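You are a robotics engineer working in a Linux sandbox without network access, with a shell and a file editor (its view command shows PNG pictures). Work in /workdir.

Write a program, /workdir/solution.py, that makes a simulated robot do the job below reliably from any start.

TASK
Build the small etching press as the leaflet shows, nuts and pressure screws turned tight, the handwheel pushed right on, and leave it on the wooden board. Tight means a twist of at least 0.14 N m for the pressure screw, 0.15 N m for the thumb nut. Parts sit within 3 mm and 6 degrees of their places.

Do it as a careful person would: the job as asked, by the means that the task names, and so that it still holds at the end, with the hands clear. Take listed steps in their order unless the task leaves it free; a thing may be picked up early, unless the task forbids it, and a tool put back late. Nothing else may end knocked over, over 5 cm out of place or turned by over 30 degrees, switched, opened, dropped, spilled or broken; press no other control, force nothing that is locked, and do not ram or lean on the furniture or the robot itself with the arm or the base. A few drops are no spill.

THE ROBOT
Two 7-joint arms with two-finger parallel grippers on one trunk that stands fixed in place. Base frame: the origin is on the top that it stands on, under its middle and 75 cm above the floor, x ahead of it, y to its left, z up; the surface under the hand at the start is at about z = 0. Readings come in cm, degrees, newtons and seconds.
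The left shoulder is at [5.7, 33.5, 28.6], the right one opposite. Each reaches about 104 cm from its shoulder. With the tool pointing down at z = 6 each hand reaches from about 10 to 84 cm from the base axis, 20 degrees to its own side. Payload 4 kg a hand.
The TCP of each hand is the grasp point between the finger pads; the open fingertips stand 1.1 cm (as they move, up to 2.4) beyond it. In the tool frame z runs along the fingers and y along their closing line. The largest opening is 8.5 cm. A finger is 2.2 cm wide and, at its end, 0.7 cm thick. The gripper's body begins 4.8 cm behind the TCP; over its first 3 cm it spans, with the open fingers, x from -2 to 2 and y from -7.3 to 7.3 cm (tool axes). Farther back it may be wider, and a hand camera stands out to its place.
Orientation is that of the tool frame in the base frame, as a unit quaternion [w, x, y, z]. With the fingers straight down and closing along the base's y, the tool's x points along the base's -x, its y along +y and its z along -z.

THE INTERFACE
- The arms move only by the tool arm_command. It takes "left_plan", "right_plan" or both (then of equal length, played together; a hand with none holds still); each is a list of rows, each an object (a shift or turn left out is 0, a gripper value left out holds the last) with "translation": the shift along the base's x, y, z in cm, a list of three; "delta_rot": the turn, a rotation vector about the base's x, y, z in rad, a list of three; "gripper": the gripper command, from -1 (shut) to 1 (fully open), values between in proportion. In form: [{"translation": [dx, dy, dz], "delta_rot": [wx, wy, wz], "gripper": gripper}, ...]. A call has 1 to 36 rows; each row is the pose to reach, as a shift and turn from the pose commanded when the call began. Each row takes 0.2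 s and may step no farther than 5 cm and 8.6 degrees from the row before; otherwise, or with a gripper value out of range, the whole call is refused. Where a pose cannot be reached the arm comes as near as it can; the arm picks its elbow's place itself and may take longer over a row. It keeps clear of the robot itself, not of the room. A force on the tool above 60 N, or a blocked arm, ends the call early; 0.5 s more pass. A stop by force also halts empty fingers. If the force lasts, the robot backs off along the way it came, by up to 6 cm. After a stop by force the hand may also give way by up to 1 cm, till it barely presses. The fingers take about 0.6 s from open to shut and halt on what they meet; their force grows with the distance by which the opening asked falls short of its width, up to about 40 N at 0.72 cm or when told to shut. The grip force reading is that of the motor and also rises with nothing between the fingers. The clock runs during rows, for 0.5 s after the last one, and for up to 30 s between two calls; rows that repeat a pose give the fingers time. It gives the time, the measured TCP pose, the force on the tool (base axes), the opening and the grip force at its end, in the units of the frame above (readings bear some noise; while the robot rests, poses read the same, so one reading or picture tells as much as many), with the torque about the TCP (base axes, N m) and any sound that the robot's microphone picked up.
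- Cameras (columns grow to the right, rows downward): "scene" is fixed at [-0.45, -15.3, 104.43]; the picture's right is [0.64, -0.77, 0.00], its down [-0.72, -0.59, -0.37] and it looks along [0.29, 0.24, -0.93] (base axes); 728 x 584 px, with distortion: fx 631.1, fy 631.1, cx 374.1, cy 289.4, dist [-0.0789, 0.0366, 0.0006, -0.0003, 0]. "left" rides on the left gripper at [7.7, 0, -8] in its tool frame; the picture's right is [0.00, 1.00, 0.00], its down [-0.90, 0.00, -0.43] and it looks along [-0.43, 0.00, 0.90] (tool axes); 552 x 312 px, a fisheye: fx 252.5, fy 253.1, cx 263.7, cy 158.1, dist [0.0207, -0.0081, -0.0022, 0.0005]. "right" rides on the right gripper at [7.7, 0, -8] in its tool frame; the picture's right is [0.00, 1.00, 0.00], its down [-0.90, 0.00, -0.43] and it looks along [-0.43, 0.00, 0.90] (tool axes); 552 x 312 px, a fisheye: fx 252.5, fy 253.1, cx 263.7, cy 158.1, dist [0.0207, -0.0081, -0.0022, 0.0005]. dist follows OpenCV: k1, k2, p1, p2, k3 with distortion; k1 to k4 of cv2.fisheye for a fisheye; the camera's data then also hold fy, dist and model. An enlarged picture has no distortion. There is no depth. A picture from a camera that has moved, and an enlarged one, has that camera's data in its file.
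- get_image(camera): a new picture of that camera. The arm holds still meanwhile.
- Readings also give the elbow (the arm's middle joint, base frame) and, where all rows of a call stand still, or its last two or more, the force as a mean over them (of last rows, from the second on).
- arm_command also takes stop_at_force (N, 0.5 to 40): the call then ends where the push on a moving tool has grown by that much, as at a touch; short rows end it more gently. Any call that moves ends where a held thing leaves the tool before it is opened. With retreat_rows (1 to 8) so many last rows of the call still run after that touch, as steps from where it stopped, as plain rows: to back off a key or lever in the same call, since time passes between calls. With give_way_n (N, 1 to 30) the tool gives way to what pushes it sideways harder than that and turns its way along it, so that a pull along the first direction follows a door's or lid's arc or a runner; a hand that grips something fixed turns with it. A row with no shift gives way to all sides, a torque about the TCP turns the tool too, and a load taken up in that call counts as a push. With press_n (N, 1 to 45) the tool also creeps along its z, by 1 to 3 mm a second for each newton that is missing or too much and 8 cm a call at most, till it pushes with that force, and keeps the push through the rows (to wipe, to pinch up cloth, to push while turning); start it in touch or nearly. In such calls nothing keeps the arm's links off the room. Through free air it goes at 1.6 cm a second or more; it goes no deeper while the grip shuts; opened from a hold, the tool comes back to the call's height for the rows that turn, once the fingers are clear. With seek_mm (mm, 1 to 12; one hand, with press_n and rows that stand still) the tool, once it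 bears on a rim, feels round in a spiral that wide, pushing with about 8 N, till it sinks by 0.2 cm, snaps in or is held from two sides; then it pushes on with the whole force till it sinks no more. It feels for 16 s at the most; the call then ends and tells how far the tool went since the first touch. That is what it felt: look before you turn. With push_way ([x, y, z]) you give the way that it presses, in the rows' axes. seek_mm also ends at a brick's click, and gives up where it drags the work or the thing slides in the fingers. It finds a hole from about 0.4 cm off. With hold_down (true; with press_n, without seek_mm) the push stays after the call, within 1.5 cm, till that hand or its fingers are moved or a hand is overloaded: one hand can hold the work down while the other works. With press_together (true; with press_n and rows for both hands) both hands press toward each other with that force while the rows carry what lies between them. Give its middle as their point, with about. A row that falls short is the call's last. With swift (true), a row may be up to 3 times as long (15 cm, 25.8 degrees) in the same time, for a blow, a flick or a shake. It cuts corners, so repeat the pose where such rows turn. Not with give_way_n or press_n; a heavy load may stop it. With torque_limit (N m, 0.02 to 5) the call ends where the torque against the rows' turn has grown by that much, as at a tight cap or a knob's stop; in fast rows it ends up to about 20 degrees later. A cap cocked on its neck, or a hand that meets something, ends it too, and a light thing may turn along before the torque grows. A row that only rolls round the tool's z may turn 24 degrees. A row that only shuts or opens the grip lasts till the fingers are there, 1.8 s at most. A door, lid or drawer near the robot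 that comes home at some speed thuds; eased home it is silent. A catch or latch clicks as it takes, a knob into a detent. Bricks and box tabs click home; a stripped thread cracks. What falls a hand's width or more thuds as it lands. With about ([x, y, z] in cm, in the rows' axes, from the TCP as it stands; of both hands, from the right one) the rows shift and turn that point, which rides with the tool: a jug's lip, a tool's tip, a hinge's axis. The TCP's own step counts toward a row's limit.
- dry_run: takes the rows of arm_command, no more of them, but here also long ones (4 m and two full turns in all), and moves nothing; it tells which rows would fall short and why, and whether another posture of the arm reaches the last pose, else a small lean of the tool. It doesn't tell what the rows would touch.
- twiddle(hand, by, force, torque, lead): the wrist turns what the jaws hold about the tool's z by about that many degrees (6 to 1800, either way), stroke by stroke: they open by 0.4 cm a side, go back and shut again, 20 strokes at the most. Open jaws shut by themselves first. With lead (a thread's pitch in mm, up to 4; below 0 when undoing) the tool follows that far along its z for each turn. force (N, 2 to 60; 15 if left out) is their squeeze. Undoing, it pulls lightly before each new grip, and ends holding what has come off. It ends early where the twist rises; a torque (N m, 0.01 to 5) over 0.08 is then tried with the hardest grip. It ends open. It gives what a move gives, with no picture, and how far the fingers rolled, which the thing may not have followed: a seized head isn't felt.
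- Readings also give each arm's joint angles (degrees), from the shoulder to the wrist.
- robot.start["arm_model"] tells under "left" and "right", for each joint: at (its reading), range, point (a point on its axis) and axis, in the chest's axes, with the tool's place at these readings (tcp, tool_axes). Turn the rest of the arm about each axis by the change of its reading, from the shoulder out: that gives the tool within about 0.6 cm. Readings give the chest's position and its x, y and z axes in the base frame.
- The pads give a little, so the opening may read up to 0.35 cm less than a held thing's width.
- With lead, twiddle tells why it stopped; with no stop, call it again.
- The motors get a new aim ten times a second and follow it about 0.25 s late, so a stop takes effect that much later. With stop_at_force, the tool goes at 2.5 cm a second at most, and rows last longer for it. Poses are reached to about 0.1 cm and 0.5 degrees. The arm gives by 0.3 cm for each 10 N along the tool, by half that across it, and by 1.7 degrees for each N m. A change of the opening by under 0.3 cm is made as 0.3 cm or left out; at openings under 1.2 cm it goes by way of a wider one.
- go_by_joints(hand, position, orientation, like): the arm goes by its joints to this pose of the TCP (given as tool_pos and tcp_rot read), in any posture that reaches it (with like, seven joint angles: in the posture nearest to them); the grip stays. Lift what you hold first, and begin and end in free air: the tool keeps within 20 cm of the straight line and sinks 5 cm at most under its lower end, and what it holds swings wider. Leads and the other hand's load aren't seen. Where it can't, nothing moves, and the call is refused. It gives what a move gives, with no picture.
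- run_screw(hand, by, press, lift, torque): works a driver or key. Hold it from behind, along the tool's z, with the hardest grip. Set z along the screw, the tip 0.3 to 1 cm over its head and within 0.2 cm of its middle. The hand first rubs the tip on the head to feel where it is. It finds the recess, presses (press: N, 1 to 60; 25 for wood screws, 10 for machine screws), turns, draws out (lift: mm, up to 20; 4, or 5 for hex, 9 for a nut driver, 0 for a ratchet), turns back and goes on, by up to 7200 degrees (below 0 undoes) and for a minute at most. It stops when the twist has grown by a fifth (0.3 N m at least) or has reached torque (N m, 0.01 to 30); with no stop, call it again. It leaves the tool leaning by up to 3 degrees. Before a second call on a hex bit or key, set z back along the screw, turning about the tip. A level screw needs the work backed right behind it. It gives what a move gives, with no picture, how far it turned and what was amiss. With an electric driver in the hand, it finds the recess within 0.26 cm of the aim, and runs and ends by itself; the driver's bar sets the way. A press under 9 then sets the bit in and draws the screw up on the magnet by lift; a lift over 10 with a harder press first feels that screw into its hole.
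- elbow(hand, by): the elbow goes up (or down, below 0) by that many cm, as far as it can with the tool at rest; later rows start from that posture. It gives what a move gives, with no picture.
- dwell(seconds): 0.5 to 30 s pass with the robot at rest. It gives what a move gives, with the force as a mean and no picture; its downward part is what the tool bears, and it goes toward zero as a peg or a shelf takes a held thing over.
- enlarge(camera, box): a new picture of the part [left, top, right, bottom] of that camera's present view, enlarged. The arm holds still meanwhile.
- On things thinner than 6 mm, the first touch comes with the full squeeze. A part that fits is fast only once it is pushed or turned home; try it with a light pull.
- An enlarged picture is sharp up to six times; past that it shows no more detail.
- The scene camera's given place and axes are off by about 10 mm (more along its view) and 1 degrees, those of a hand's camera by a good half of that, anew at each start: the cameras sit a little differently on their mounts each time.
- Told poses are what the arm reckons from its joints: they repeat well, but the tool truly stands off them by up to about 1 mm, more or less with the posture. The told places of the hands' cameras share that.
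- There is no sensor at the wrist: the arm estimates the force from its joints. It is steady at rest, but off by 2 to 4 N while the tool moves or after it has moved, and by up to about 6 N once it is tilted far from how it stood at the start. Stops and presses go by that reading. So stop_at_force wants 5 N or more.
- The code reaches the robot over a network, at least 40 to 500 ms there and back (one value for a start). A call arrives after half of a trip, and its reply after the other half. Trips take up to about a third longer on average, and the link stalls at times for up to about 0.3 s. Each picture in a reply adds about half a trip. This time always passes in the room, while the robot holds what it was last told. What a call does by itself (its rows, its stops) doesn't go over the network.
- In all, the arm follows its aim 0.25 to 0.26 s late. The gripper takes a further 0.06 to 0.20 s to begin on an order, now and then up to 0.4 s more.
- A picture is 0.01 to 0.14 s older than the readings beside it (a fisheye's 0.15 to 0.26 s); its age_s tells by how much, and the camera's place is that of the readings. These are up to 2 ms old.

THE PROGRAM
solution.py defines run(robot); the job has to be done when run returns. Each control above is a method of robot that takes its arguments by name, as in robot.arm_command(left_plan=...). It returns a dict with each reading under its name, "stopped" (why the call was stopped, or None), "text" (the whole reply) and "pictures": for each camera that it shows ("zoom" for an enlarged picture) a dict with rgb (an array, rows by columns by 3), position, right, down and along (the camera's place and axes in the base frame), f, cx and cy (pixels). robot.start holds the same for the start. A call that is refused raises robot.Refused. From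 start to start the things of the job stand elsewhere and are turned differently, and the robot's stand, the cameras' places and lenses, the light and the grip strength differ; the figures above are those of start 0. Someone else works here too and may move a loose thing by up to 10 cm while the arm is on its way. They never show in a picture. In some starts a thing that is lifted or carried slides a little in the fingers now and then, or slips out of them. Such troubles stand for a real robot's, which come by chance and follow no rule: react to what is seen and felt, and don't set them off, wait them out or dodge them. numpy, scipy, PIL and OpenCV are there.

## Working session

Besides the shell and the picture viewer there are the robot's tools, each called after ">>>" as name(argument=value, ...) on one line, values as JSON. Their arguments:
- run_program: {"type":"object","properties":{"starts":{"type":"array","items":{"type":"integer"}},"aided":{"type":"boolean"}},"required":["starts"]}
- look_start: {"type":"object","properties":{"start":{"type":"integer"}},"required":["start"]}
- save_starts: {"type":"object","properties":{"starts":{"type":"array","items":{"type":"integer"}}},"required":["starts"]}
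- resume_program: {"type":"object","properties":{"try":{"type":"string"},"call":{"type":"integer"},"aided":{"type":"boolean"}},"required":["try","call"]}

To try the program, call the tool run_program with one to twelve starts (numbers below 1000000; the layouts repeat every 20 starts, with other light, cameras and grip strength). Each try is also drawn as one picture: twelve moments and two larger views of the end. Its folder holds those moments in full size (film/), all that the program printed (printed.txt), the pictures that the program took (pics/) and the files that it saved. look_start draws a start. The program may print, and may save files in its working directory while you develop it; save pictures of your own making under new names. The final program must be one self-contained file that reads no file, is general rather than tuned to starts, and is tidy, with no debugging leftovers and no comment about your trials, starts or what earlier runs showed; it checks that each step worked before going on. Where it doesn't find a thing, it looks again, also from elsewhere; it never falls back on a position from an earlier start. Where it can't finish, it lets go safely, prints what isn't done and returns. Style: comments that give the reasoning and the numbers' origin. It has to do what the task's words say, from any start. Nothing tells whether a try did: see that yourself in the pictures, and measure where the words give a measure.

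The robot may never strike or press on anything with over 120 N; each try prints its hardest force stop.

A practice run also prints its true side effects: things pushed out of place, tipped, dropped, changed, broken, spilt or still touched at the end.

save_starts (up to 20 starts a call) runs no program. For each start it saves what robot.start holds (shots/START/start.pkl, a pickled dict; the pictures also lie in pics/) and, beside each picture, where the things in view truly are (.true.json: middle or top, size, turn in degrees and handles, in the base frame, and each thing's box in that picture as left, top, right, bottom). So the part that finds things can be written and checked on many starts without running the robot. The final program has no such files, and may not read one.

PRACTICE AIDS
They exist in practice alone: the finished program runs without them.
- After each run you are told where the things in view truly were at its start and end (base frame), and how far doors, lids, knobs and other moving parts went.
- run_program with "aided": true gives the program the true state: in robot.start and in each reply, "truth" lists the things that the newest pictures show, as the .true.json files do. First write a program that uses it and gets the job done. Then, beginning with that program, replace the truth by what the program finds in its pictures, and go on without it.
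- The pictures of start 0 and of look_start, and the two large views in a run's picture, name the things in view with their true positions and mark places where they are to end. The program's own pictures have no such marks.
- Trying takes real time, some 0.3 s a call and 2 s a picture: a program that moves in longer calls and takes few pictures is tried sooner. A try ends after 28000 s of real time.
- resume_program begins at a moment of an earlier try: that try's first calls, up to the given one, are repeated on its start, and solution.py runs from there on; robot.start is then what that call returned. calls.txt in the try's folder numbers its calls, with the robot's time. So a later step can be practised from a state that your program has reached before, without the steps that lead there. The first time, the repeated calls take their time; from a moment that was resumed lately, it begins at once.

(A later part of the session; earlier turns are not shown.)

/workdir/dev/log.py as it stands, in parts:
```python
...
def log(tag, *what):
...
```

>>> run_program(starts=[20,21,22,23,24,25,26,27,28,29,30,31], aided=true)

```text
start 20: the program ran to its end; ended at 343 s after 164 calls; force stops 0; side effects: none; picture: runs/014_start20/film.png
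truly, at the start (base frame, cm): small press frame middle [31.8, 11.1, 5.8], turned -90.0 degrees; wooden board top [32.8, 11.1, 0.0], turned -90.0 degrees; bearing block middle [22.8, 25.6, 1.7], turned -90.0 degrees; bearing block middle [22.8, -3.4, 1.7], turned 90.0 degrees; guide roller middle [26.8, 40.1, 2.4], turned -90.0 degrees; bearing block middle [29.8, 25.6, 1.7], turned -90.0 degrees; bearing block middle [29.8, -3.4, 1.7], turned 90.0 degrees; guide roller middle [26.8, 45.1, 2.4], turned -90.0 degrees; lower roller middle [26.8, 33.1, 3.0], turned -90.0 degrees; upper roller middle [27.6, -10.9, 3.4], turned -90.0 degrees; press bed middle [41.3, 34.6, 3.2], turned -90.0 degrees; handwheel middle [23.8, -20.9, 4.9], turned -90.0 degrees; press bridge middle [45.0, -7.3, 2.0], turned -90.0 degrees; press bridge middle [45.0, -18.5, 2.0], turned -90.0 degrees; pressure screw middle [31.8, -17.9, 3.3], turned -90.0 degrees; thumb nut middle [37.9, -2.5, 1.6], turned 1.0 degrees
truly, at the end (base frame, cm): small press frame middle [31.8, 11.1, 5.8], turned -90.0 degrees; wooden board top [32.8, 11.1, 0.0], turned -90.0 degrees; bearing block middle [37.3, 11.1, 3.1], turned -90.0 degrees; bearing block middle [22.8, -3.4, 1.7], turned 90.0 degrees; guide roller middle [26.8, 40.1, 2.4], turned -90.0 degrees; bearing block middle [26.3, 11.1, 3.1], turned -90.0 degrees; bearing block middle [29.8, -3.4, 1.7], turned 90.0 degrees; guide roller middle [31.8, 4.9, 4.1], turned -90.0 degrees; lower roller middle [31.9, 11.1, 3.5], turned -90.0 degrees; upper roller middle [27.6, -10.9, 3.4], turned -90.0 degrees; press bed middle [41.3, 34.6, 3.2], turned -90.0 degrees; handwheel middle [23.8, -20.9, 4.9], turned -90.0 degrees; press bridge middle [45.0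, -7.3, 2.0], turned -90.0 degrees; press bridge middle [45.0, -18.5, 2.0], turned -90.0 degrees; pressure screw middle [31.8, -17.9, 3.3], turned -90.0 degrees; thumb nut middle [37.9, -2.5, 1.6], turned 1.0 degrees
FAILED 4 Refused('it found no way there; nothing moved')

start 21: the program ran to its end; ended at 554 s after 248 calls; force stops 0; side effects: none; picture: runs/014_start21/film.png
truly, at the start (base frame, cm): small press frame middle [26.8, 1.1, 5.8], turned -90.0 degrees; wooden board top [27.8, 1.1, 0.0], turned -90.0 degrees; bearing block middle [17.8, 15.6, 1.7], turned -90.0 degrees; bearing block middle [17.8, -13.4, 1.7], turned 90.0 degrees; guide roller middle [21.8, 30.1, 2.4], turned -90.0 degrees; bearing block middle [24.8, 15.6, 1.7], turned -90.0 degrees; bearing block middle [24.8, -13.4, 1.7], turned 90.0 degrees; guide roller middle [21.8, 35.1, 2.4], turned -90.0 degrees; lower roller middle [21.8, 23.1, 3.0], turned -90.0 degrees; upper roller middle [22.6, -20.9, 3.4], turned -90.0 degrees; press bed middle [36.3, 24.6, 3.2], turned -90.0 degrees; handwheel middle [18.8, -30.9, 4.9], turned -90.0 degrees; press bridge middle [40.0, -17.3, 2.0], turned -90.0 degrees; press bridge middle [40.0, -28.5, 2.0], turned -90.0 degrees; pressure screw middle [26.8, -27.9, 3.3], turned -90.0 degrees; thumb nut middle [33.6, -12.3, 1.6], turned 33.0 degrees
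truly, at the end (base frame, cm): small press frame middle [26.8, 1.1, 5.8], turned -90.0 degrees; wooden board top [27.8, 1.1, 0.0], turned -90.0 degrees; bearing block middle [32.3, 1.1, 3.1], turned -90.0 degrees; bearing block middle [17.8, -13.4, 1.7], turned 90.0 degrees; guide roller middle [26.8, -5.1, 4.1], turned -90.0 degrees; bearing block middle [21.3, 1.1, 3.1], turned -90.0 degrees; bearing block middle [24.8, -13.4, 1.7], turned 90.0 degrees; guide roller middle [26.8, 7.3, 4.1], turned -90.0 degrees; lower roller middle [26.8, 1.1, 3.5], turned -90.0 degrees; upper roller middle [22.6, -20.9, 3.4], turned -90.0 degrees; press bed middle [26.7, 0.9, 6.0], turned -90.0 degrees; handwheel middle [18.8, -30.9, 4.9], turned -90.0 degrees; press bridge middle [40.0, -17.3, 2.0], turned -90.0 degrees; press bridge middle [40.0, -28.5, 2.0], turned -90.0 degrees; pressure screw middle [26.8, -27.9, 3.3], turned -90.0 degrees; thumb nut middle [33.6, -12.3, 1.6], turned 33.0 degrees
FAILED 6 Refused('it found no way there; nothing moved')

start 22: the program ran to its end; ended at 2908 s after 808 calls; force stops 0; side effects: none; picture: runs/014_start22/film.png
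truly, at the start (base frame, cm): small press frame middle [26.8, 1.1, 5.8], turned -90.0 degrees; wooden board top [27.8, 1.1, 0.0], turned -90.0 degrees; bearing block middle [17.8, 15.6, 1.7], turned -90.0 degrees; bearing block middle [17.8, -13.4, 1.7], turned 90.0 degrees; guide roller middle [21.8, 30.1, 2.4], turned -90.0 degrees; bearing block middle [24.8, 15.6, 1.7], turned -90.0 degrees; bearing block middle [24.8, -13.4, 1.7], turned 90.0 degrees; guide roller middle [21.8, 35.1, 2.4], turned -90.0 degrees; lower roller middle [21.8, 23.1, 3.0], turned -90.0 degrees; upper roller middle [22.6, -20.9, 3.4], turned -90.0 degrees; press bed middle [36.3, 24.6, 3.2], turned -90.0 degrees; handwheel middle [18.8, -30.9, 4.9], turned -90.0 degrees; press bridge middle [40.0, -17.3, 2.0], turned -90.0 degrees; press bridge middle [40.0, -28.5, 2.0], turned -90.0 degrees; pressure screw middle [26.8, -27.9, 3.3], turned -90.0 degrees; thumb nut middle [41.1, -10.5, 1.6], turned 174.0 degrees
truly, at the end (base frame, cm): small press frame middle [26.9, 1.1, 5.8], turned -91.0 degrees; wooden board top [27.8, 1.1, 0.0], turned -90.0 degrees; bearing block middle [32.4, 1.1, 3.1], turned -91.0 degrees; bearing block middle [32.4, 1.1, 7.7], turned 89.0 degrees; guide roller middle [26.8, -5.0, 4.1], turned -91.0 degrees; bearing block middle [21.4, 1.2, 3.1], turned -91.0 degrees; bearing block middle [21.4, 1.2, 7.7], turned 89.0 degrees; guide roller middle [27.0, 7.4, 4.1], turned -91.0 degrees; lower roller middle [26.9, 1.1, 3.5], turned -91.0 degrees; upper roller middle [25.7, 1.2, 7.3], turned -91.0 degrees; press bed middle [26.9, 1.3, 6.0], turned -91.0 degrees; handwheel middle [17.4, 1.3, 7.2], turned -90.0 degrees; press bridge middle [32.4, 1.0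, 9.1], turned -91.0 degrees; press bridge middle [21.4, 1.2, 9.1], turned -92.0 degrees; pressure screw middle [32.4, 1.0, 10.9], turned -90.0 degrees; thumb nut middle [21.4, -1.5, 10.1], turned 160.0 degrees
FAILED 17 Refused('it found no way there; nothing moved')

start 23: the program ran to its end; ended at 1020 s after 472 calls; force stops 0; side effects: minipress nut b1 is still touched; picture: runs/014_start23/film.png
truly, at the start (base frame, cm): small press frame middle [31.8, 1.1, 5.8], turned -90.0 degrees; wooden board top [32.8, 1.1, 0.0], turned -90.0 degrees; bearing block middle [22.8, 15.6, 1.7], turned -90.0 degrees; bearing block middle [22.8, -13.4, 1.7], turned 90.0 degrees; guide roller middle [26.8, 30.1, 2.4], turned -90.0 degrees; bearing block middle [34.3, -13.6, 1.7], turned 180.0 degrees; bearing block middle [29.8, -13.4, 1.7], turned 90.0 degrees; guide roller middle [26.8, 35.1, 2.4], turned -90.0 degrees; lower roller middle [26.8, 23.1, 3.0], turned -90.0 degrees; upper roller middle [27.6, -20.9, 3.4], turned -90.0 degrees; press bed middle [41.3, 24.6, 3.2], turned -90.0 degrees; handwheel middle [23.8, -30.9, 4.9], turned -90.0 degrees; press bridge middle [45.0, -17.3, 2.0], turned -90.0 degrees; press bridge middle [45.0, -28.5, 2.0], turned -90.0 degrees; pressure screw middle [31.8, -27.9, 3.3], turned -90.0 degrees; thumb nut middle [40.0, -14.4, 1.6], turned -90.0 degrees
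truly, at the end (base frame, cm): small press frame middle [32.9, 1.0, 5.8], turned -95.0 degrees; wooden board top [32.8, 1.1, 0.0], turned -90.0 degrees; bearing block middle [38.4, 0.6, 3.1], turned -95.0 degrees; bearing block middle [38.4, 0.5, 7.7], turned 85.0 degrees; guide roller middle [32.4, -5.2, 4.1], turned -95.0 degrees; bearing block middle [27.4, 1.5, 3.1], turned -95.0 degrees; bearing block middle [27.5, 1.5, 7.7], turned 85.0 degrees; guide roller middle [33.5, 7.2, 4.1], turned -95.0 degrees; lower roller middle [32.9, 1.0, 3.5], turned -95.0 degrees; upper roller middle [31.7, 1.2, 7.3], turned -95.0 degrees; press bed middle [32.9, 0.9, 6.0], turned -95.0 degrees; handwheel middle [23.8, -30.9, 4.9], turned -90.0 degrees; press bridge middle [38.4, 0.6, 9.1], turned -95.0 degrees; press bridge middle [27.4, 1.5, 9.1], turned -95.0 degrees; pressure screw middle [31.8, -27.9, 3.3], turned -90.0 degrees; thumb nut middle [38.6, 3.2, 10.1], turned -108.0 degrees
FAILED 11 GiveUp('the thumb nut does not go in')

start 24: the program ran to its end; ended at 420 s after 224 calls; force stops 0; side effects: none; picture: runs/014_start24/film.png
truly, at the start (base frame, cm): small press frame middle [31.8, -3.9, 5.8], turned -90.0 degrees; wooden board top [32.8, -3.9, 0.0], turned -90.0 degrees; bearing block middle [22.8, 10.6, 1.7], turned -90.0 degrees; bearing block middle [22.8, -18.4, 1.7], turned 90.0 degrees; guide roller middle [26.8, 25.1, 2.4], turned -90.0 degrees; bearing block middle [29.8, 10.6, 1.7], turned -90.0 degrees; bearing block middle [29.8, -18.4, 1.7], turned 90.0 degrees; guide roller middle [26.8, 30.1, 2.4], turned -90.0 degrees; lower roller middle [26.8, 18.1, 3.0], turned -90.0 degrees; upper roller middle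 [27.6, -25.9, 3.4], turned -90.0 degrees; press bed middle [41.3, 19.6, 3.2], turned -90.0 degrees; handwheel middle [23.8, -35.9, 4.9], turned -90.0 degrees; press bridge middle [45.0, -22.3, 2.0], turned -90.0 degrees; press bridge middle [45.0, -33.5, 2.0], turned -90.0 degrees; pressure screw middle [31.8, -32.9, 3.3], turned -90.0 degrees; thumb nut middle [47.0, -16.1, 1.6], turned 102.0 degrees
truly, at the end (base frame, cm): small press frame middle [31.8, -3.9, 5.8], turned -90.0 degrees; wooden board top [32.8, -3.9, 0.0], turned -90.0 degrees; bearing block middle [37.3, -3.9, 3.1], turned -90.0 degrees; bearing block middle [22.8, -18.4, 1.7], turned 90.0 degrees; guide roller middle [31.8, -10.1, 4.1], turned -90.0 degrees; bearing block middle [26.3, -3.9, 3.1], turned -90.0 degrees; bearing block middle [29.8, -18.4, 1.7], turned 90.0 degrees; guide roller middle [31.8, 2.3, 4.1], turned -90.0 degrees; lower roller middle [31.8, -3.9, 3.5], turned -90.0 degrees; upper roller middle [27.6, -25.9, 3.4], turned -90.0 degrees; press bed middle [31.8, -3.9, 6.0], turned -90.0 degrees; handwheel middle [23.8, -35.9, 4.9], turned -90.0 degrees; press bridge middle [45.0, -22.3, 2.0], turned -90.0 degrees; press bridge middle [45.0, -33.5, 2.0], turned -90.0 degrees; pressure screw middle [31.8, -32.9, 3.3], turned -90.0 degrees; thumb nut middle [47.0, -16.1, 1.6], turned 102.0 degrees
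FAILED 6 Refused('it found no way there; nothing moved')

start 25: the program ran to its end; ended at 2050 s after 644 calls; force stops 0; side effects: none; picture: runs/014_start25/film.png
truly, at the start (base frame, cm): small press frame middle [31.8, 6.1, 5.8], turned -90.0 degrees; wooden board top [32.8, 6.1, 0.0], turned -90.0 degrees; bearing block middle [22.8, 20.6, 1.7], turned -90.0 degrees; bearing block middle [22.8, -8.4, 1.7], turned 90.0 degrees; guide roller middle [26.8, 35.1, 2.4], turned -90.0 degrees; bearing block middle [29.8, 20.6, 1.7], turned -90.0 degrees; bearing block middle [29.8, -8.4, 1.7], turned 90.0 degrees; guide roller middle [26.8, 40.1, 2.4], turned -90.0 degrees; lower roller middle [26.8, 28.1, 3.0], turned -90.0 degrees; upper roller middle [27.6, -15.9, 3.4], turned -90.0 degrees; press bed middle [41.3, 29.6, 3.2], turned -90.0 degrees; handwheel middle [23.8, -25.9, 4.9], turned -90.0 degrees; press bridge middle [45.0, -12.3, 2.0], turned -90.0 degrees; press bridge middle [45.0, -23.5, 2.0], turned -90.0 degrees; pressure screw middle [31.8, -22.9, 3.3], turned -90.0 degrees; thumb nut middle [42.5, -5.1, 1.6], turned 119.0 degrees
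truly, at the end (base frame, cm): small press frame middle [31.9, 6.1, 5.8], turned -90.0 degrees; wooden board top [32.8, 6.1, 0.0], turned -90.0 degrees; bearing block middle [37.4, 6.1, 3.1], turned -90.0 degrees; bearing block middle [26.4, 6.1, 7.7], turned 90.0 degrees; guide roller middle [31.8, -0.2, 4.1], turned -90.0 degrees; bearing block middle [26.4, 6.1, 3.1], turned -90.0 degrees; bearing block middle [37.4, 6.1, 7.7], turned 90.0 degrees; guide roller middle [31.9, 12.3, 4.1], turned -90.0 degrees; lower roller middle [31.9, 6.1, 3.5], turned -90.0 degrees; upper roller middle [30.7, 6.1, 7.3], turned -90.0 degrees; press bed middle [31.9, 5.9, 6.0], turned -90.0 degrees; handwheel middle [24.1, 6.2, 7.3], turned -90.0 degrees; press bridge middle [37.4, 6.1, 9.1], turned -90.0 degrees; press bridge middle [26.3, 6.2, 9.1], turned -90.0 degrees; pressure screw middle [37.4, 6.1, 10.9], turned -131.0 degrees; thumb nut middle [37.4, 8.8, 10.1], turned 109.0 degrees
done

start 26: the program ran to its end; ended at 1637 s after 535 calls; force stops 0; side effects: minipress nut b2 is still touched; picture: runs/014_start26/film.png
truly, at the start (base frame, cm): small press frame middle [31.8, 6.1, 5.8], turned -90.0 degrees; wooden board top [32.8, 6.1, 0.0], turned -90.0 degrees; bearing block middle [22.8, 20.6, 1.7], turned -90.0 degrees; bearing block middle [22.8, -8.4, 1.7], turned 90.0 degrees; guide roller middle [26.8, 35.1, 2.4], turned -90.0 degrees; bearing block middle [29.8, 20.6, 1.7], turned -90.0 degrees; bearing block middle [29.8, -8.4, 1.7], turned 90.0 degrees; guide roller middle [26.8, 40.1, 2.4], turned -90.0 degrees; lower roller middle [26.8, 28.1, 3.0], turned -90.0 degrees; upper roller middle [27.6, -15.9, 3.4],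 turned -90.0 degrees; press bed middle [41.3, 29.6, 3.2], turned -90.0 degrees; handwheel middle [23.8, -25.9, 4.9], turned -90.0 degrees; press bridge middle [45.0, -12.3, 2.0], turned -90.0 degrees; press bridge middle [45.0, -23.5, 2.0], turned -90.0 degrees; pressure screw middle [31.8, -22.9, 3.3], turned -90.0 degrees; thumb nut middle [40.5, -5.6, 1.6], turned -112.0 degrees
truly, at the end (base frame, cm): small press frame middle [31.8, 6.1, 5.8], turned -91.0 degrees; wooden board top [32.8, 6.1, 0.0], turned -90.0 degrees; bearing block middle [37.3, 6.1, 3.1], turned -91.0 degrees; bearing block middle [26.3, 6.2, 7.7], turned 89.0 degrees; guide roller middle [31.8, -0.1, 4.1], turned -91.0 degrees; bearing block middle [26.3, 6.2, 3.1], turned -91.0 degrees; bearing block middle [37.3, 6.1, 7.7], turned 89.0 degrees; guide roller middle [31.9, 12.3, 4.1], turned -91.0 degrees; lower roller middle [31.9, 6.2, 3.5], turned -91.0 degrees; upper roller middle [30.6, 6.2, 7.3], turned -91.0 degrees; press bed middle [31.8, 5.9, 6.0], turned -90.0 degrees; handwheel middle [23.8, -25.9, 4.9], turned -90.0 degrees; press bridge middle [37.3, 6.1, 9.1], turned -92.0 degrees; press bridge middle [26.3, 6.2, 9.1], turned -91.0 degrees; pressure screw middle [31.8, -22.9, 3.3], turned -90.0 degrees; thumb nut middle [40.5, -5.6, 1.6], turned -112.0 degrees
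FAILED 11 GiveUp('the thumb nut does not go in')

start 27: the program ran to its end; ended at 2352 s after 648 calls; force stops 0; side effects: none; picture: runs/014_start27/film.png
truly, at the start (base frame, cm): small press frame middle [31.8, 11.1, 5.8], turned -90.0 degrees; wooden board top [32.8, 11.1, 0.0], turned -90.0 degrees; bearing block middle [22.8, 25.6, 1.7], turned -90.0 degrees; bearing block middle [22.8, -3.4, 1.7], turned 90.0 degrees; guide roller middle [26.8, 40.1, 2.4], turned -90.0 degrees; bearing block middle [29.8, 25.6, 1.7], turned -90.0 degrees; bearing block middle [29.8, -3.4, 1.7], turned 90.0 degrees; guide roller middle [26.8, 45.1, 2.4], turned -90.0 degrees; lower roller middle [26.8, 33.1, 3.0], turned -90.0 degrees; upper roller middle [27.6, -10.9, 3.4], turned -90.0 degrees; press bed middle [41.3, 34.6, 3.2], turned -90.0 degrees; handwheel middle [23.8, -20.9, 4.9], turned -90.0 degrees; press bridge middle [45.0, -7.3, 2.0], turned -90.0 degrees; press bridge middle [45.0, -18.5, 2.0], turned -90.0 degrees; pressure screw middle [31.8, -17.9, 3.3], turned -90.0 degrees; thumb nut middle [35.1, -1.5, 1.6], turned 30.0 degrees
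truly, at the end (base frame, cm): small press frame middle [31.8, 11.1, 5.8], turned -90.0 degrees; wooden board top [32.8, 11.1, 0.0], turned -90.0 degrees; bearing block middle [37.3, 11.1, 3.1], turned -90.0 degrees; bearing block middle [37.4, 11.1, 7.7], turned 90.0 degrees; guide roller middle [31.9, 17.3, 4.1], turned -90.0 degrees; bearing block middle [26.4, 11.1, 3.1], turned -90.0 degrees; bearing block middle [26.4, 11.1, 7.7], turned 90.0 degrees; guide roller middle [31.9, 4.9, 4.1], turned -90.0 degrees; lower roller middle [31.9, 11.1, 3.5], turned -90.0 degrees; upper roller middle [30.7, 11.1, 7.3], turned -90.0 degrees; press bed middle [31.9, 11.0, 6.0], turned -90.0 degrees; handwheel middle [24.2, 11.2, 7.2], turned -90.0 degrees; press bridge middle [37.4, 11.1, 9.1], turned -90.0 degrees; press bridge middle [26.4, 11.1, 9.1], turned -90.0 degrees; pressure screw middle [37.4, 11.1, 10.9], turned -91.0 degrees; thumb nut middle [37.3, 8.4, 10.1], turned 21.0 degrees
done

start 28: the program ran to its end; ended at 848 s after 311 calls; force stops 0; side effects: none; picture: runs/014_start28/film.png
truly, at the start (base frame, cm): small press frame middle [31.8, 6.1, 5.8], turned -90.0 degrees; wooden board top [32.8, 6.1, 0.0], turned -90.0 degrees; bearing block middle [22.8, 20.6, 1.7], turned -90.0 degrees; bearing block middle [22.8, -8.4, 1.7], turned 90.0 degrees; guide roller middle [26.8, 35.1, 2.4], turned -90.0 degrees; bearing block middle [29.8, 20.6, 1.7], turned -90.0 degrees; bearing block middle [29.8, -8.4, 1.7], turned 90.0 degrees; guide roller middle [26.8, 40.1, 2.4], turned -90.0 degrees; lower roller middle [26.8, 28.1, 3.0], turned -90.0 degrees; upper roller middle [27.6, -15.9, 3.4], turned -90.0 degrees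; press bed middle [41.3, 29.6, 3.2], turned -90.0 degrees; handwheel middle [23.8, -25.9, 4.9], turned -90.0 degrees; press bridge middle [45.0, -12.3, 2.0], turned -90.0 degrees; press bridge middle [45.0, -23.5, 2.0], turned -90.0 degrees; pressure screw middle [31.8, -22.9, 3.3], turned -90.0 degrees; thumb nut middle [36.9, -7.0, 1.6], turned 104.0 degrees
truly, at the end (base frame, cm): small press frame middle [31.8, 6.1, 5.8], turned -90.0 degrees; wooden board top [32.8, 6.1, 0.0], turned -90.0 degrees; bearing block middle [37.3, 6.1, 3.1], turned -90.0 degrees; bearing block middle [22.8, -8.4, 1.7], turned 90.0 degrees; guide roller middle [31.7, 12.3, 4.1], turned -90.0 degrees; bearing block middle [26.3, 6.1, 3.1], turned -90.0 degrees; bearing block middle [29.8, -8.4, 1.7], turned 90.0 degrees; guide roller middle [31.8, -0.1, 4.1], turned -90.0 degrees; lower roller middle [31.8, 6.1, 3.5], turned -90.0 degrees; upper roller middle [27.6, -15.9, 3.4], turned -90.0 degrees; press bed middle [41.3, 29.6, 3.2], turned -90.0 degrees; handwheel middle [23.8, -25.9, 4.9], turned -90.0 degrees; press bridge middle [45.0, -12.3, 2.0], turned -90.0 degrees; press bridge middle [45.0, -23.5, 2.0], turned -90.0 degrees; pressure screw middle [31.8, -22.9, 3.3], turned -90.0 degrees; thumb nut middle [36.9, -7.0, 1.6], turned 104.0 degrees
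FAILED 4 GiveUp('no guide roller could be taken up')

start 29: the program ran to its end; ended at 571 s after 222 calls; force stops 0; side effects: none; picture: runs/014_start29/film.png
truly, at the start (base frame, cm): small press frame middle [26.8, 16.1, 5.8], turned -90.0 degrees; wooden board top [27.8, 16.1, 0.0], turned -90.0 degrees; bearing block middle [17.8, 30.6, 1.7], turned -90.0 degrees; bearing block middle [17.8, 1.6, 1.7], turned 90.0 degrees; guide roller middle [21.8, 45.1, 2.4], turned -90.0 degrees; bearing block middle [24.8, 30.6, 1.7], turned -90.0 degrees; bearing block middle [24.8, 1.6, 1.7], turned 90.0 degrees; guide roller middle [21.8, 50.1, 2.4], turned -90.0 degrees; lower roller middle [21.8, 38.1, 3.0], turned -90.0 degrees; upper roller middle [22.6, -5.9, 3.4], turned -90.0 degrees; press bed middle [36.3, 39.6, 3.2], turned -90.0 degrees; handwheel middle [18.8, -15.9, 4.9], turned -90.0 degrees; press bridge middle [40.0, -2.3, 2.0], turned -90.0 degrees; press bridge middle [40.0, -13.5, 2.0], turned -90.0 degrees; pressure screw middle [26.8, -12.9, 3.3], turned -90.0 degrees; thumb nut middle [33.6, 3.6, 1.6], turned 143.0 degrees
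truly, at the end (base frame, cm): small press frame middle [26.8, 16.1, 5.8], turned -90.0 degrees; wooden board top [27.8, 16.1, 0.0], turned -90.0 degrees; bearing block middle [21.3, 16.1, 3.1], turned -90.0 degrees; bearing block middle [17.8, 1.6, 1.7], turned 90.0 degrees; guide roller middle [21.8, 45.1, 2.4], turned -90.0 degrees; bearing block middle [32.3, 16.1, 3.1], turned -90.0 degrees; bearing block middle [24.8, 1.6, 1.7], turned 90.0 degrees; guide roller middle [26.7, 9.9, 4.1], turned -90.0 degrees; lower roller middle [26.8, 16.1, 3.5], turned -90.0 degrees; upper roller middle [22.6, -5.9, 3.4], turned -90.0 degrees; press bed middle [36.3, 39.6, 3.2], turned -90.0 degrees; handwheel middle [18.8, -15.9, 4.9], turned -90.0 degrees; press bridge middle [40.0, -2.3, 2.0], turned -90.0 degrees; press bridge middle [40.0, -13.5, 2.0], turned -90.0 degrees; pressure screw middle [26.8, -12.9, 3.3], turned -90.0 degrees; thumb nut middle [33.6, 3.6, 1.6], turned 143.0 degrees
FAILED 4 Refused('it found no way there; nothing moved')

start 30: the program ran to its end; ended at 88 s after 36 calls; force stops 0; side effects: none; picture: runs/014_start30/film.png
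truly, at the start (base frame, cm): small press frame middle [31.8, 16.1, 5.8], turned -90.0 degrees; wooden board top [32.8, 16.1, 0.0], turned -90.0 degrees; bearing block middle [22.8, 30.6, 1.7], turned -90.0 degrees; bearing block middle [22.8, 1.6, 1.7], turned 90.0 degrees; guide roller middle [26.8, 45.1, 2.4], turned -90.0 degrees; bearing block middle [43.6, 11.4, 1.7], turned 130.0 degrees; bearing block middle [29.8, 1.6, 1.7], turned 90.0 degrees; guide roller middle [26.8, 50.1, 2.4], turned -90.0 degrees; lower roller middle [26.8, 38.1, 3.0], turned -90.0 degrees; upper roller middle [27.6, -5.9, 3.4], turned -90.0 degrees; press bed middle [41.3, 39.6, 3.2], turned -90.0 degrees; handwheel middle [23.8, -15.9, 4.9], turned -90.0 degrees; press bridge middle [45.0, -2.3, 2.0], turned -90.0 degrees; press bridge middle [45.0, -13.5, 2.0], turned -90.0 degrees; pressure screw middle [31.8, -12.9, 3.3], turned -90.0 degrees; thumb nut middle [41.3, 4.5, 1.6], turned -51.0 degrees
truly, at the end (base frame, cm): small press frame middle [31.8, 16.1, 5.8], turned -90.0 degrees; wooden board top [32.8, 16.1, 0.0], turned -90.0 degrees; bearing block middle [22.8, 30.6, 1.7], turned -90.0 degrees; bearing block middle [22.8, 1.6, 1.7], turned 90.0 degrees; guide roller middle [26.8, 45.1, 2.4], turned -90.0 degrees; bearing block middle [43.6, 11.4, 1.7], turned 130.0 degrees; bearing block middle [29.8, 1.6, 1.7], turned 90.0 degrees; guide roller middle [26.8, 50.1, 2.4], turned -90.0 degrees; lower roller middle [26.8, 38.1, 3.0], turned -90.0 degrees; upper roller middle [27.6, -5.9, 3.4], turned -90.0 degrees; press bed middle [41.3, 39.6, 3.2], turned -90.0 degrees; handwheel middle [23.8, -15.9, 4.9], turned -90.0 degrees; press bridge middle [45.0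, -2.3, 2.0], turned -90.0 degrees; press bridge middle [45.0, -13.5, 2.0], turned -90.0 degrees; pressure screw middle [31.8, -12.9, 3.3], turned -90.0 degrees; thumb nut middle [41.3, 4.5, 1.6], turned -51.0 degrees
FAILED 0 GiveUp('the left camera could not be set true')

start 31: the program ran to its end; ended at 97 s after 43 calls; force stops 0; side effects: none; picture: runs/014_start31/film.png
truly, at the start (base frame, cm): small press frame middle [31.8, 6.1, 5.8], turned -90.0 degrees; wooden board top [32.8, 6.1, 0.0], turned -90.0 degrees; bearing block middle [22.8, 20.6, 1.7], turned -90.0 degrees; bearing block middle [22.8, -8.4, 1.7], turned 90.0 degrees; guide roller middle [26.8, 35.1, 2.4], turned -90.0 degrees; bearing block middle [44.9, -3.9, 1.7], turned -91.0 degrees; bearing block middle [29.8, -8.4, 1.7], turned 90.0 degrees; guide roller middle [26.8, 40.1, 2.4], turned -90.0 degrees; lower roller middle [26.8, 28.1, 3.0], turned -90.0 degrees; upper roller middle [27.6, -15.9, 3.4], turned -90.0 degrees; press bed middle [41.3, 29.6, 3.2], turned -90.0 degrees; handwheel middle [23.8, -25.9, 4.9], turned -90.0 degrees; press bridge middle [45.0, -12.3, 2.0], turned -90.0 degrees; press bridge middle [45.0, -23.5, 2.0], turned -90.0 degrees; pressure screw middle [31.8, -22.9, 3.3], turned -90.0 degrees; thumb nut middle [40.0, -9.4, 1.6], turned -90.0 degrees
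truly, at the end (base frame, cm): small press frame middle [31.8, 6.1, 5.8], turned -90.0 degrees; wooden board top [32.8, 6.1, 0.0], turned -90.0 degrees; bearing block middle [22.8, 20.6, 1.7], turned -90.0 degrees; bearing block middle [22.8, -8.4, 1.7], turned 90.0 degrees; guide roller middle [26.8, 35.1, 2.4], turned -90.0 degrees; bearing block middle [44.9, -3.9, 1.7], turned -91.0 degrees; bearing block middle [29.8, -8.4, 1.7], turned 90.0 degrees; guide roller middle [26.8, 40.1, 2.4], turned -90.0 degrees; lower roller middle [26.8, 28.1, 3.0], turned -90.0 degrees; upper roller middle [27.6, -15.9, 3.4], turned -90.0 degrees; press bed middle [41.3, 29.6, 3.2], turned -90.0 degrees; handwheel middle [23.8, -25.9, 4.9], turned -90.0 degrees; press bridge middle [45.0, -12.3, 2.0], turned -90.0 degrees; press bridge middle [45.0, -23.5, 2.0], turned -90.0 degrees; pressure screw middle [31.8, -22.9, 3.3], turned -90.0 degrees; thumb nut middle [40.0, -9.4, 1.6], turned -90.0 degrees
FAILED 0 GiveUp('the board is not to be seen')
```

```bash
cd /workdir; for n in 20 21 24 29; do echo == $n; grep -v TRUTH runs/014_start$n/log.txt | tail -22 | cut -c1-330 | grep -v '^    \^\|^           \^'; done
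```

```text
== 20
    ~~~~~~~~~~~^^^^^^^^^^^^^^^^^^^^^^^^^^^^^^^^^^^^^^^^^^^^^
  File "solution.py", line 922, in travel
    return (self.rise(arm) or self.swing(arm, self.aloft(arm, goal), opening)
                              ~~~~~~~~~~^^^^^^^^^^^^^^^^^^^^^^^^^^^^^^^^^^^^^
  File "solution.py", line 720, in swing
    arm.go_by_joints(goal, joints)
    ~~~~~~~~~~~~~~~~^^^^^^^^^^^^^^
  File "solution.py", line 563, in go_by_joints
    self.note(self.robot.go_by_joints(hand=self.side, position=list(pose[:3, 3]),
              ~~~~~~~~~~~~~~~~~~~~~~~^^^^^^^^^^^^^^^^^^^^^^^^^^^^^^^^^^^^^^^^^^^^
                                      orientation=list(quaternion), like=list(joints)))
                                      ^^^^^^^^^^^^^^^^^^^^^^^^^^^^^^^^^^^^^^^^^^^^^^^^
  File "solution.py", line 1376, in g
    try: r = f(**k)
             ~^^^^^
           ~~~~~~~~~~~~^^
Refused: it found no way there; nothing moved

== 21
    ~~~~~~~~~~~^^^^^^^^^^^^^^^^^^^^^^^^^^^^^^^^^^^^^^^^^^^^^
  File "solution.py", line 922, in travel
    return (self.rise(arm) or self.swing(arm, self.aloft(arm, goal), opening)
                              ~~~~~~~~~~^^^^^^^^^^^^^^^^^^^^^^^^^^^^^^^^^^^^^
  File "solution.py", line 720, in swing
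    arm.go_by_joints(goal, joints)
    ~~~~~~~~~~~~~~~~^^^^^^^^^^^^^^
  File "solution.py", line 563, in go_by_joints
    self.note(self.robot.go_by_joints(hand=self.side, position=list(pose[:3, 3]),
              ~~~~~~~~~~~~~~~~~~~~~~~^^^^^^^^^^^^^^^^^^^^^^^^^^^^^^^^^^^^^^^^^^^^
                                      orientation=list(quaternion), like=list(joints)))
                                      ^^^^^^^^^^^^^^^^^^^^^^^^^^^^^^^^^^^^^^^^^^^^^^^^
  File "solution.py", line 1376, in g
    try: r = f(**k)
             ~^^^^^
           ~~~~~~~~~~~~^^
Refused: it found no way there; nothing moved

== 24
    ~~~~~~~~~~~^^^^^^^^^^^^^^^^^^^^^^^^^^^^^^^^^^^^^^^^^^^^^
  File "solution.py", line 922, in travel
    return (self.rise(arm) or self.swing(arm, self.aloft(arm, goal), opening)
                              ~~~~~~~~~~^^^^^^^^^^^^^^^^^^^^^^^^^^^^^^^^^^^^^
  File "solution.py", line 720, in swing
    arm.go_by_joints(goal, joints)
    ~~~~~~~~~~~~~~~~^^^^^^^^^^^^^^
  File "solution.py", line 563, in go_by_joints
    self.note(self.robot.go_by_joints(hand=self.side, position=list(pose[:3, 3]),
              ~~~~~~~~~~~~~~~~~~~~~~~^^^^^^^^^^^^^^^^^^^^^^^^^^^^^^^^^^^^^^^^^^^^
                                      orientation=list(quaternion), like=list(joints)))
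                                      ^^^^^^^^^^^^^^^^^^^^^^^^^^^^^^^^^^^^^^^^^^^^^^^^
  File "solution.py", line 1376, in g
    try: r = f(**k)
             ~^^^^^
           ~~~~~~~~~~~~^^
Refused: it found no way there; nothing moved

== 29
    ~~~~~~~~~~~^^^^^^^^^^^^^^^^^^^^^^^^^^^^^^^^^^^^^^^^^^^^^
  File "solution.py", line 922, in travel
    return (self.rise(arm) or self.swing(arm, self.aloft(arm, goal), opening)
                              ~~~~~~~~~~^^^^^^^^^^^^^^^^^^^^^^^^^^^^^^^^^^^^^
  File "solution.py", line 720, in swing
    arm.go_by_joints(goal, joints)
    ~~~~~~~~~~~~~~~~^^^^^^^^^^^^^^
  File "solution.py", line 563, in go_by_joints
    self.note(self.robot.go_by_joints(hand=self.side, position=list(pose[:3, 3]),
              ~~~~~~~~~~~~~~~~~~~~~~~^^^^^^^^^^^^^^^^^^^^^^^^^^^^^^^^^^^^^^^^^^^^
                                      orientation=list(quaternion), like=list(joints)))
                                      ^^^^^^^^^^^^^^^^^^^^^^^^^^^^^^^^^^^^^^^^^^^^^^^^
  File "solution.py", line 1376, in g
    try: r = f(**k)
             ~^^^^^
           ~~~~~~~~~~~~^^
Refused: it found no way there; nothing moved
```

```bash
cd /workdir && for n in 30 31; do echo == $n; grep -v TRUTH runs/014_start$n/log.txt | head -30 | cut -c1-250; done; grep -h "calib" runs/014_start*/log.txt | cut -c1-200
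```

```text
== 30
[10|39s] cal [30.671 16.662  2.425] [-0.37  0.38  0.14] 0.892 -> v001_cal
[12|41s] cal [30.629 17.19   2.459] [-0.64  0.34  0.17] 0.397 -> v002_cal
[14|46s] cal [33.474 17.175  3.615] [-0.67  1.38  0.19] 0.510 -> v003_cal
[16|48s] cal [33.158 17.449  1.611] [1.73 0.62 0.63] 0.479 -> v004_cal
[18|53s] cal [31.833 14.837  2.449] [-0.01 -0.26  0.14] 0.906 -> v005_cal
[20|56s] cal [31.879 14.831  2.499] [-0.09 -0.35  0.19] 0.912 -> v006_cal
[23|65s] cal [30.623 16.663  2.404] [-0.32  0.45  0.07] 0.899 -> v007_cal
[25|68s] cal [30.65  17.221  2.427] [-0.52  0.29  0.14] 0.399 -> v008_cal
[28|75s] cal [33.498 17.148  3.646] [0.58 1.46 0.15] 0.525 -> v009_cal
[30|77s] cal [33.115 17.477  1.553] [1.96 0.77 0.59] 0.475 -> v010_cal
[33|84s] cal [31.848 14.827  2.422] [-0.01 -0.33  0.1 ] 0.905 -> v011_cal
[35|86s] cal [31.919 14.816  2.496] [-0.07 -0.52  0.05] 0.920 -> v012_cal
Traceback (most recent call last):
  File "solution.py", line 1422, in run
    job.prepare()
    ~~~~~~~~~~~^^
  File "solution.py", line 1014, in prepare
    raise GiveUp(f'the {arm.side} camera could not be set true')
<run_path>.GiveUp: the left camera could not be set true

== 31
[10|36s] cal [32.41   6.528  1.379] [-0.07 -0.29  0.59] 0.832 -> v001_cal
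[13|39s] cal [32.416  6.377  1.263] [-0.1  -0.42  0.44] 0.826 -> v002_cal
[16|45s] cal [32.128  5.188  2.048] [-0.98  0.94  0.58] 0.545 -> v003_cal
[18|47s] cal [31.684  5.401  1.256] [-0.34  0.43  0.47] 0.856 -> v004_cal
[21|54s] cal [31.209  6.538  1.409] [0.58 0.03 0.42] 0.845 -> v005_cal
[23|55s] cal [31.256  6.571  1.266] [0.67 0.1  0.45] 0.836 -> v006_cal
[23|55s] calib left [-0.248  0.256  0.587  0.034 -0.615  0.101 31.787  6.124  0.116] 0.746
[28|75s] cal [31.569  5.79   0.724] [0.45 0.69 0.06] 0.858 -> v007_cal
[30|77s] cal [31.622  5.663  0.699] [0.17 0.6  0.09] 0.829 -> v008_cal
[33|83s] cal [31.465  6.565  0.719] [ 0.52 -0.14  0.1 ] 0.815 -> v009_cal
[35|85s] cal [31.485  6.55   0.669] [ 0.55 -0.14  0.12] 0.818 -> v010_cal
[38|91s] cal [32.222  6.161  0.7  ] [-0.52 -0.12  0.19] 0.870 -> v011_cal
[40|93s] cal [32.256  6.161  0.682] [-0.52 -0.04  0.09] 0.829 -> v012_cal
[40|93s] calib right [ 0.494 -0.037 -0.179 -0.571 -0.104 -0.008 31.782  6.139  0.071] 0.961
[42|96s] board [32.703  4.209  0.898] [-0.   -0.   -0.34] 0.353 -> v013_board
[42|96s] board [32.729  8.388  0.898] [-0.   -0.   -0.32] 0.326 -> v014_board
[42|96s] board [33.146  0.246  0.898] [-0.   -0.    0.53] 0.372 -> v015_board
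Traceback (most recent call last):
  File "solution.py", line 1422, in run
    job.prepare()
    ~~~~~~~~~~~^^
  File "solution.py", line 1016, in prepare
    raise GiveUp('the board is not to be seen')
<run_path>.GiveUp: the board is not to be seen

[22|55s] calib left [-0.2   -0.073 -1.008 -0.299 -0.026 -0.294 31.819 11.212  0.1  ] 0.793
[39|94s] calib right [ 0.415 -0.348  0.048 -0.502  0.131 -0.158 31.817 11.122 -0.133] 0.604
[23|60s] calib left [-0.287  0.16  -1.01   0.519  0.379  0.221 26.792  1.036 -0.148] 0.553
[40|102s] calib right [-0.356 -0.132  0.786 -0.599 -0.138  0.472 26.744  1.053 -0.046] 0.584
[21|52s] calib left [-0.242 -0.287 -0.258  0.302 -0.158  0.413 26.804  1.078 -0.078] 0.771
[38|90s] calib right [ 0.117 -0.308  0.638  0.381  0.107 -0.187 26.754  1.044  0.048] 0.947
[23|57s] calib left [-0.364 -0.416  0.449  0.069  0.795 -0.244 31.786  1.082  0.147] 0.969
[40|95s] calib right [-0.781 -0.078 -0.113 -0.167  0.281  0.027 31.846  1.05  -0.048] 0.939
[23|57s] calib left [ 0.228  0.105 -0.212  0.144 -0.328  0.722 31.82  -3.883 -0.132] 0.792
[40|94s] calib right [ 0.021 -0.02  -1.023 -0.321 -0.204  0.32  31.786 -3.918 -0.031] 0.985
[23|57s] calib left [-0.119  0.278 -0.399  0.035 -0.006 -0.572 31.837  6.053 -0.055] 0.599
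[40|96s] calib right [ 0.201 -0.278 -0.261  0.072  0.452 -0.814 31.763  6.089 -0.025] 0.701
[23|59s] calib left [ 0.079 -0.114 -0.786 -0.455  0.128  0.083 31.802  6.066  0.014] 0.537
[40|99s] calib right [ 0.062  0.486  0.587  0.464  0.468 -0.112 31.79   6.096  0.047] 0.595
[23|66s] calib left [-0.114 -0.636  0.165 -0.45   0.616  0.183 31.819 11.102 -0.005] 0.573
[40|110s] calib right [-0.151  0.089  0.441 -0.165 -0.331 -0.104 31.824 11.116  0.064] 0.815
[23|58s] calib left [-0.3    0.096 -1.534 -0.024 -0.338  0.085 31.712  6.056 -0.184] 0.627
[40|98s] calib right [ 0.273 -0.568 -1.009 -0.354 -0.093 -0.19  31.826  6.105 -0.028] 0.703
[22|58s] calib left [ 0.36  -0.253  0.603 -0.337 -0.093  0.165 26.831 16.047 -0.009] 0.592
[39|100s] calib right [ 0.2    0.308 -0.132  0.414 -0.153  0.089 26.801 16.091 -0.013] 0.546
[23|55s] calib left [-0.248  0.256  0.587  0.034 -0.615  0.101 31.787  6.124  0.116] 0.746
[40|93s] calib right [ 0.494 -0.037 -0.179 -0.571 -0.104 -0.008 31.782  6.139  0.071] 0.961
```

```bash
cd /workdir && cat > dev/lg.sh <<'EOF'
#!/bin/bash
# usage: lg.sh run_dir  -> log without tracebacks and truth
grep -v 'TRUTH\|^    \|^  File\|^Traceback' /workdir/runs/$1/log.txt | sed 's/  */ /g; s/\[ /[/g; s/ \]/]/g' | cut -c1-${2:-260}
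EOF
chmod +x dev/lg.sh; for n in 20 21 24 29; do echo == $n; dev/lg.sh 014_start$n 420| tail -9; done
```

```text
== 20
[152|317s] off [0.017 0.011 -0.035] [-0.049 -0.041 -0.304]
[153|319s] in 0.07 left [31.81 5.02 5.93] [0.54 0.18 -179.77] F [-1.2 -1.5 0.4] M [0.17, -0.39, 0.2] w 1.570 32.300
[157|325s] frame [31.832 11.232 0.89] [0.05 -0.06 0.11] 0.872
[158|325s] measure [31.816 4.996 4.13] [0. -0.17 0.24] 0.791 [-0.025 -6.233 3.245] [-0.05 -0.11 0.13] -> v029_measure
STATE 4 after call 158
[158|325s] plan guide roller 3.403 right [26.757 39.93 4.214] [-0.16 15.64 -178.89] 0.000
REFUSED go_by_joints it found no way there; nothing moved
Refused: it found no way there; nothing moved

== 21
[236|525s] off [0.054 0.008 -0.002] [-0.163 -0.309 -0.018]
[237|530s] in 0.10 right [26.68 -7.47 8.07] [0.18 -0.18 180.] F [0.8 -0.4 -0.2] M [-0.04, 0.1, 0.26] w 1.220 32.100
[241|535s] frame [26.781 1.111 0.869] [0.04 0.03 -0.08] 0.831
[242|535s] measure [26.694 1.011 4.736] [-0.3 0.43 -0.01] 0.783 [-0.088 -0.097 3.867] [-0.34 0.4 0.08] -> v041_measure
STATE 6 after call 242
[242|535s] plan upper roller 1.088 left [23.668 -20.866 4.708] [0.02 0. 179.99] 0.000
REFUSED go_by_joints it found no way there; nothing moved
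Refused: it found no way there; nothing moved

== 24
[212|393s] off [0.009 0.016 0.023] [0.194 -0.126 -0.199]
[213|398s] in -0.02 right [31.76 -12.35 8.05] [0. -0.36 -179.77] F [0.4 -1.5 -1.5] M [0.12, 0.01, 0.04] w 1.200 41.300
[217|403s] frame [31.805 -3.923 0.902] [0.1 0.07 -0.09] 0.829
[218|403s] measure [31.756 -3.915 4.724] [0.27 0.13 0.23] 0.783 [-0.054 0.015 3.822] [0.16 0.06 0.32] -> v036_measure
STATE 6 after call 218
[218|403s] plan upper roller 1.114 left [28.788 -25.893 4.712] [-0.08 0. -179.91] 0.000
REFUSED go_by_joints it found no way there; nothing moved
Refused: it found no way there; nothing moved

== 29
[210|543s] off [0.108 0.014 0.051] [-0.26 0.195 0.001]
[211|545s] in 0.04 left [26.77 9.88 5.89] [-0. -0.18 180.] F [-1.6 -1. 1.1] M [-0.02, -0.27, -0.06] w 1.570 29.300
[215|551s] frame [26.813 16.119 0.863] [0.03 0. -0.05] 0.874
[216|551s] measure [26.713 9.876 4.15] [0. -0.48 0.02] 0.854 [-0.094 -6.242 3.29] [-0.03 -0.48 0.07] -> v041_measure
STATE 4 after call 216
[216|551s] plan guide roller 4.604 right [21.921 44.482 4.127] [-0.11 -31.23 177.21] 0.000
REFUSED go_by_joints it found no way there; nothing moved
Refused: it found no way there; nothing moved
```

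```bash
cd /workdir && tail -8 runs/014_start20/calls.txt | cut -c1-400; ls runs/014_start20 | head -20; ls runs/014_start20/pics | tail -3; grep -c go_by_joints runs/014_start*/calls.txt; grep -h "   <" runs/014_start*/log.txt | grep -v twiddle | sed 's/<[0-9]* /</' | sed 's/[0-9.]\+/N/g' | sort | uniq -c | sort -rn | head -30 | cut -c1-420
```

```text
156 324.8 s arm_command
157 325.0 s enlarge
158 325.2 s enlarge
159 328.3 s arm_command
160 332.3 s arm_command
161 336.4 s go_by_joints
162 342.6 s arm_command
163 342.9 s get_image
calls.txt
film
film.png
log.txt
pics
printed.txt
scene164.jpg
solution.py
state0.pkl
state1.pkl
state2.pkl
state3.pkl
state4.pkl
v001_cal.jpg
v001_cal.pkl
v002_cal.jpg
v002_cal.pkl
v003_cal.jpg
v003_cal.pkl
v004_cal.jpg
186_zoom.png
193_scene.json
193_scene.png
runs/014_start20/calls.txt:17
runs/014_start21/calls.txt:25
runs/014_start22/calls.txt:57
runs/014_start23/calls.txt:29
runs/014_start24/calls.txt:16
runs/014_start25/calls.txt:29
runs/014_start26/calls.txt:31
runs/014_start27/calls.txt:36
runs/014_start28/calls.txt:54
runs/014_start29/calls.txt:27
runs/014_start30/calls.txt:6
runs/014_start31/calls.txt:10
     52    <arm_command> stopped in row N (right hand): the force on the tool changed by as much as was asked; the commanded pose now lies on the row's line, as far along as the tool got
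     21    <arm_command> stopped in row N (left hand): the force on the tool changed by as much as was asked; the commanded pose now lies on the row's line, as far along as the tool got
      8    <arm_command> the right tool went since the first touch: [N, N, -N]
      6    <arm_command> the right tool went since the first touch: [N, N, -N] | stopped in row N (right hand): it sank and bears again, or is held from two sides; the commanded pose is now the measured one
      6    <arm_command> the right tool went since the first touch: [N, -N, -N] | stopped in row N (right hand): it sank and bears again, or is held from two sides; the commanded pose is now the measured one
      3    <arm_command> the right tool went since the first touch: [N, -N, -N]
      2    <arm_command> the right tool went since the first touch: [-N, N, -N] | stopped in row N (right hand): it sank and bears again, or is held from two sides; the commanded pose is now the measured one
      2    <arm_command> the right tool went since the first touch: [-N, -N, -N] | stopped in row N (right hand): it sank and bears again, or is held from two sides; the commanded pose is now the measured one
      2    <arm_command> the left tool went since the first touch: [N, N, -N]
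      1    <arm_command> the right tool went since the first touch: [-N, -N, -N]
      1    <arm_command> the left tool went since the first touch: [N, N, -N] | stopped in row N (left hand): it sank and bears again, or is held from two sides; the commanded pose is now the measured one
      1    <arm_command> the left tool went since the first touch: [N, -N, -N]
      1    <arm_command> the left tool went since the first touch: [-N, N, -N] | stopped in row N (left hand): it sank and bears again, or is held from two sides; the commanded pose is now the measured one
      1    <arm_command> stopped in row N (right hand): the held thing left the tool; the commanded pose is now the measured one
      1    <arm_command> stopped in row N (left hand): the held thing left the tool; the commanded pose is now the measured one
      1    <arm_command> heard: thud | stopped in row N (right hand): the held thing left the tool; the commanded pose is now the measured one
```

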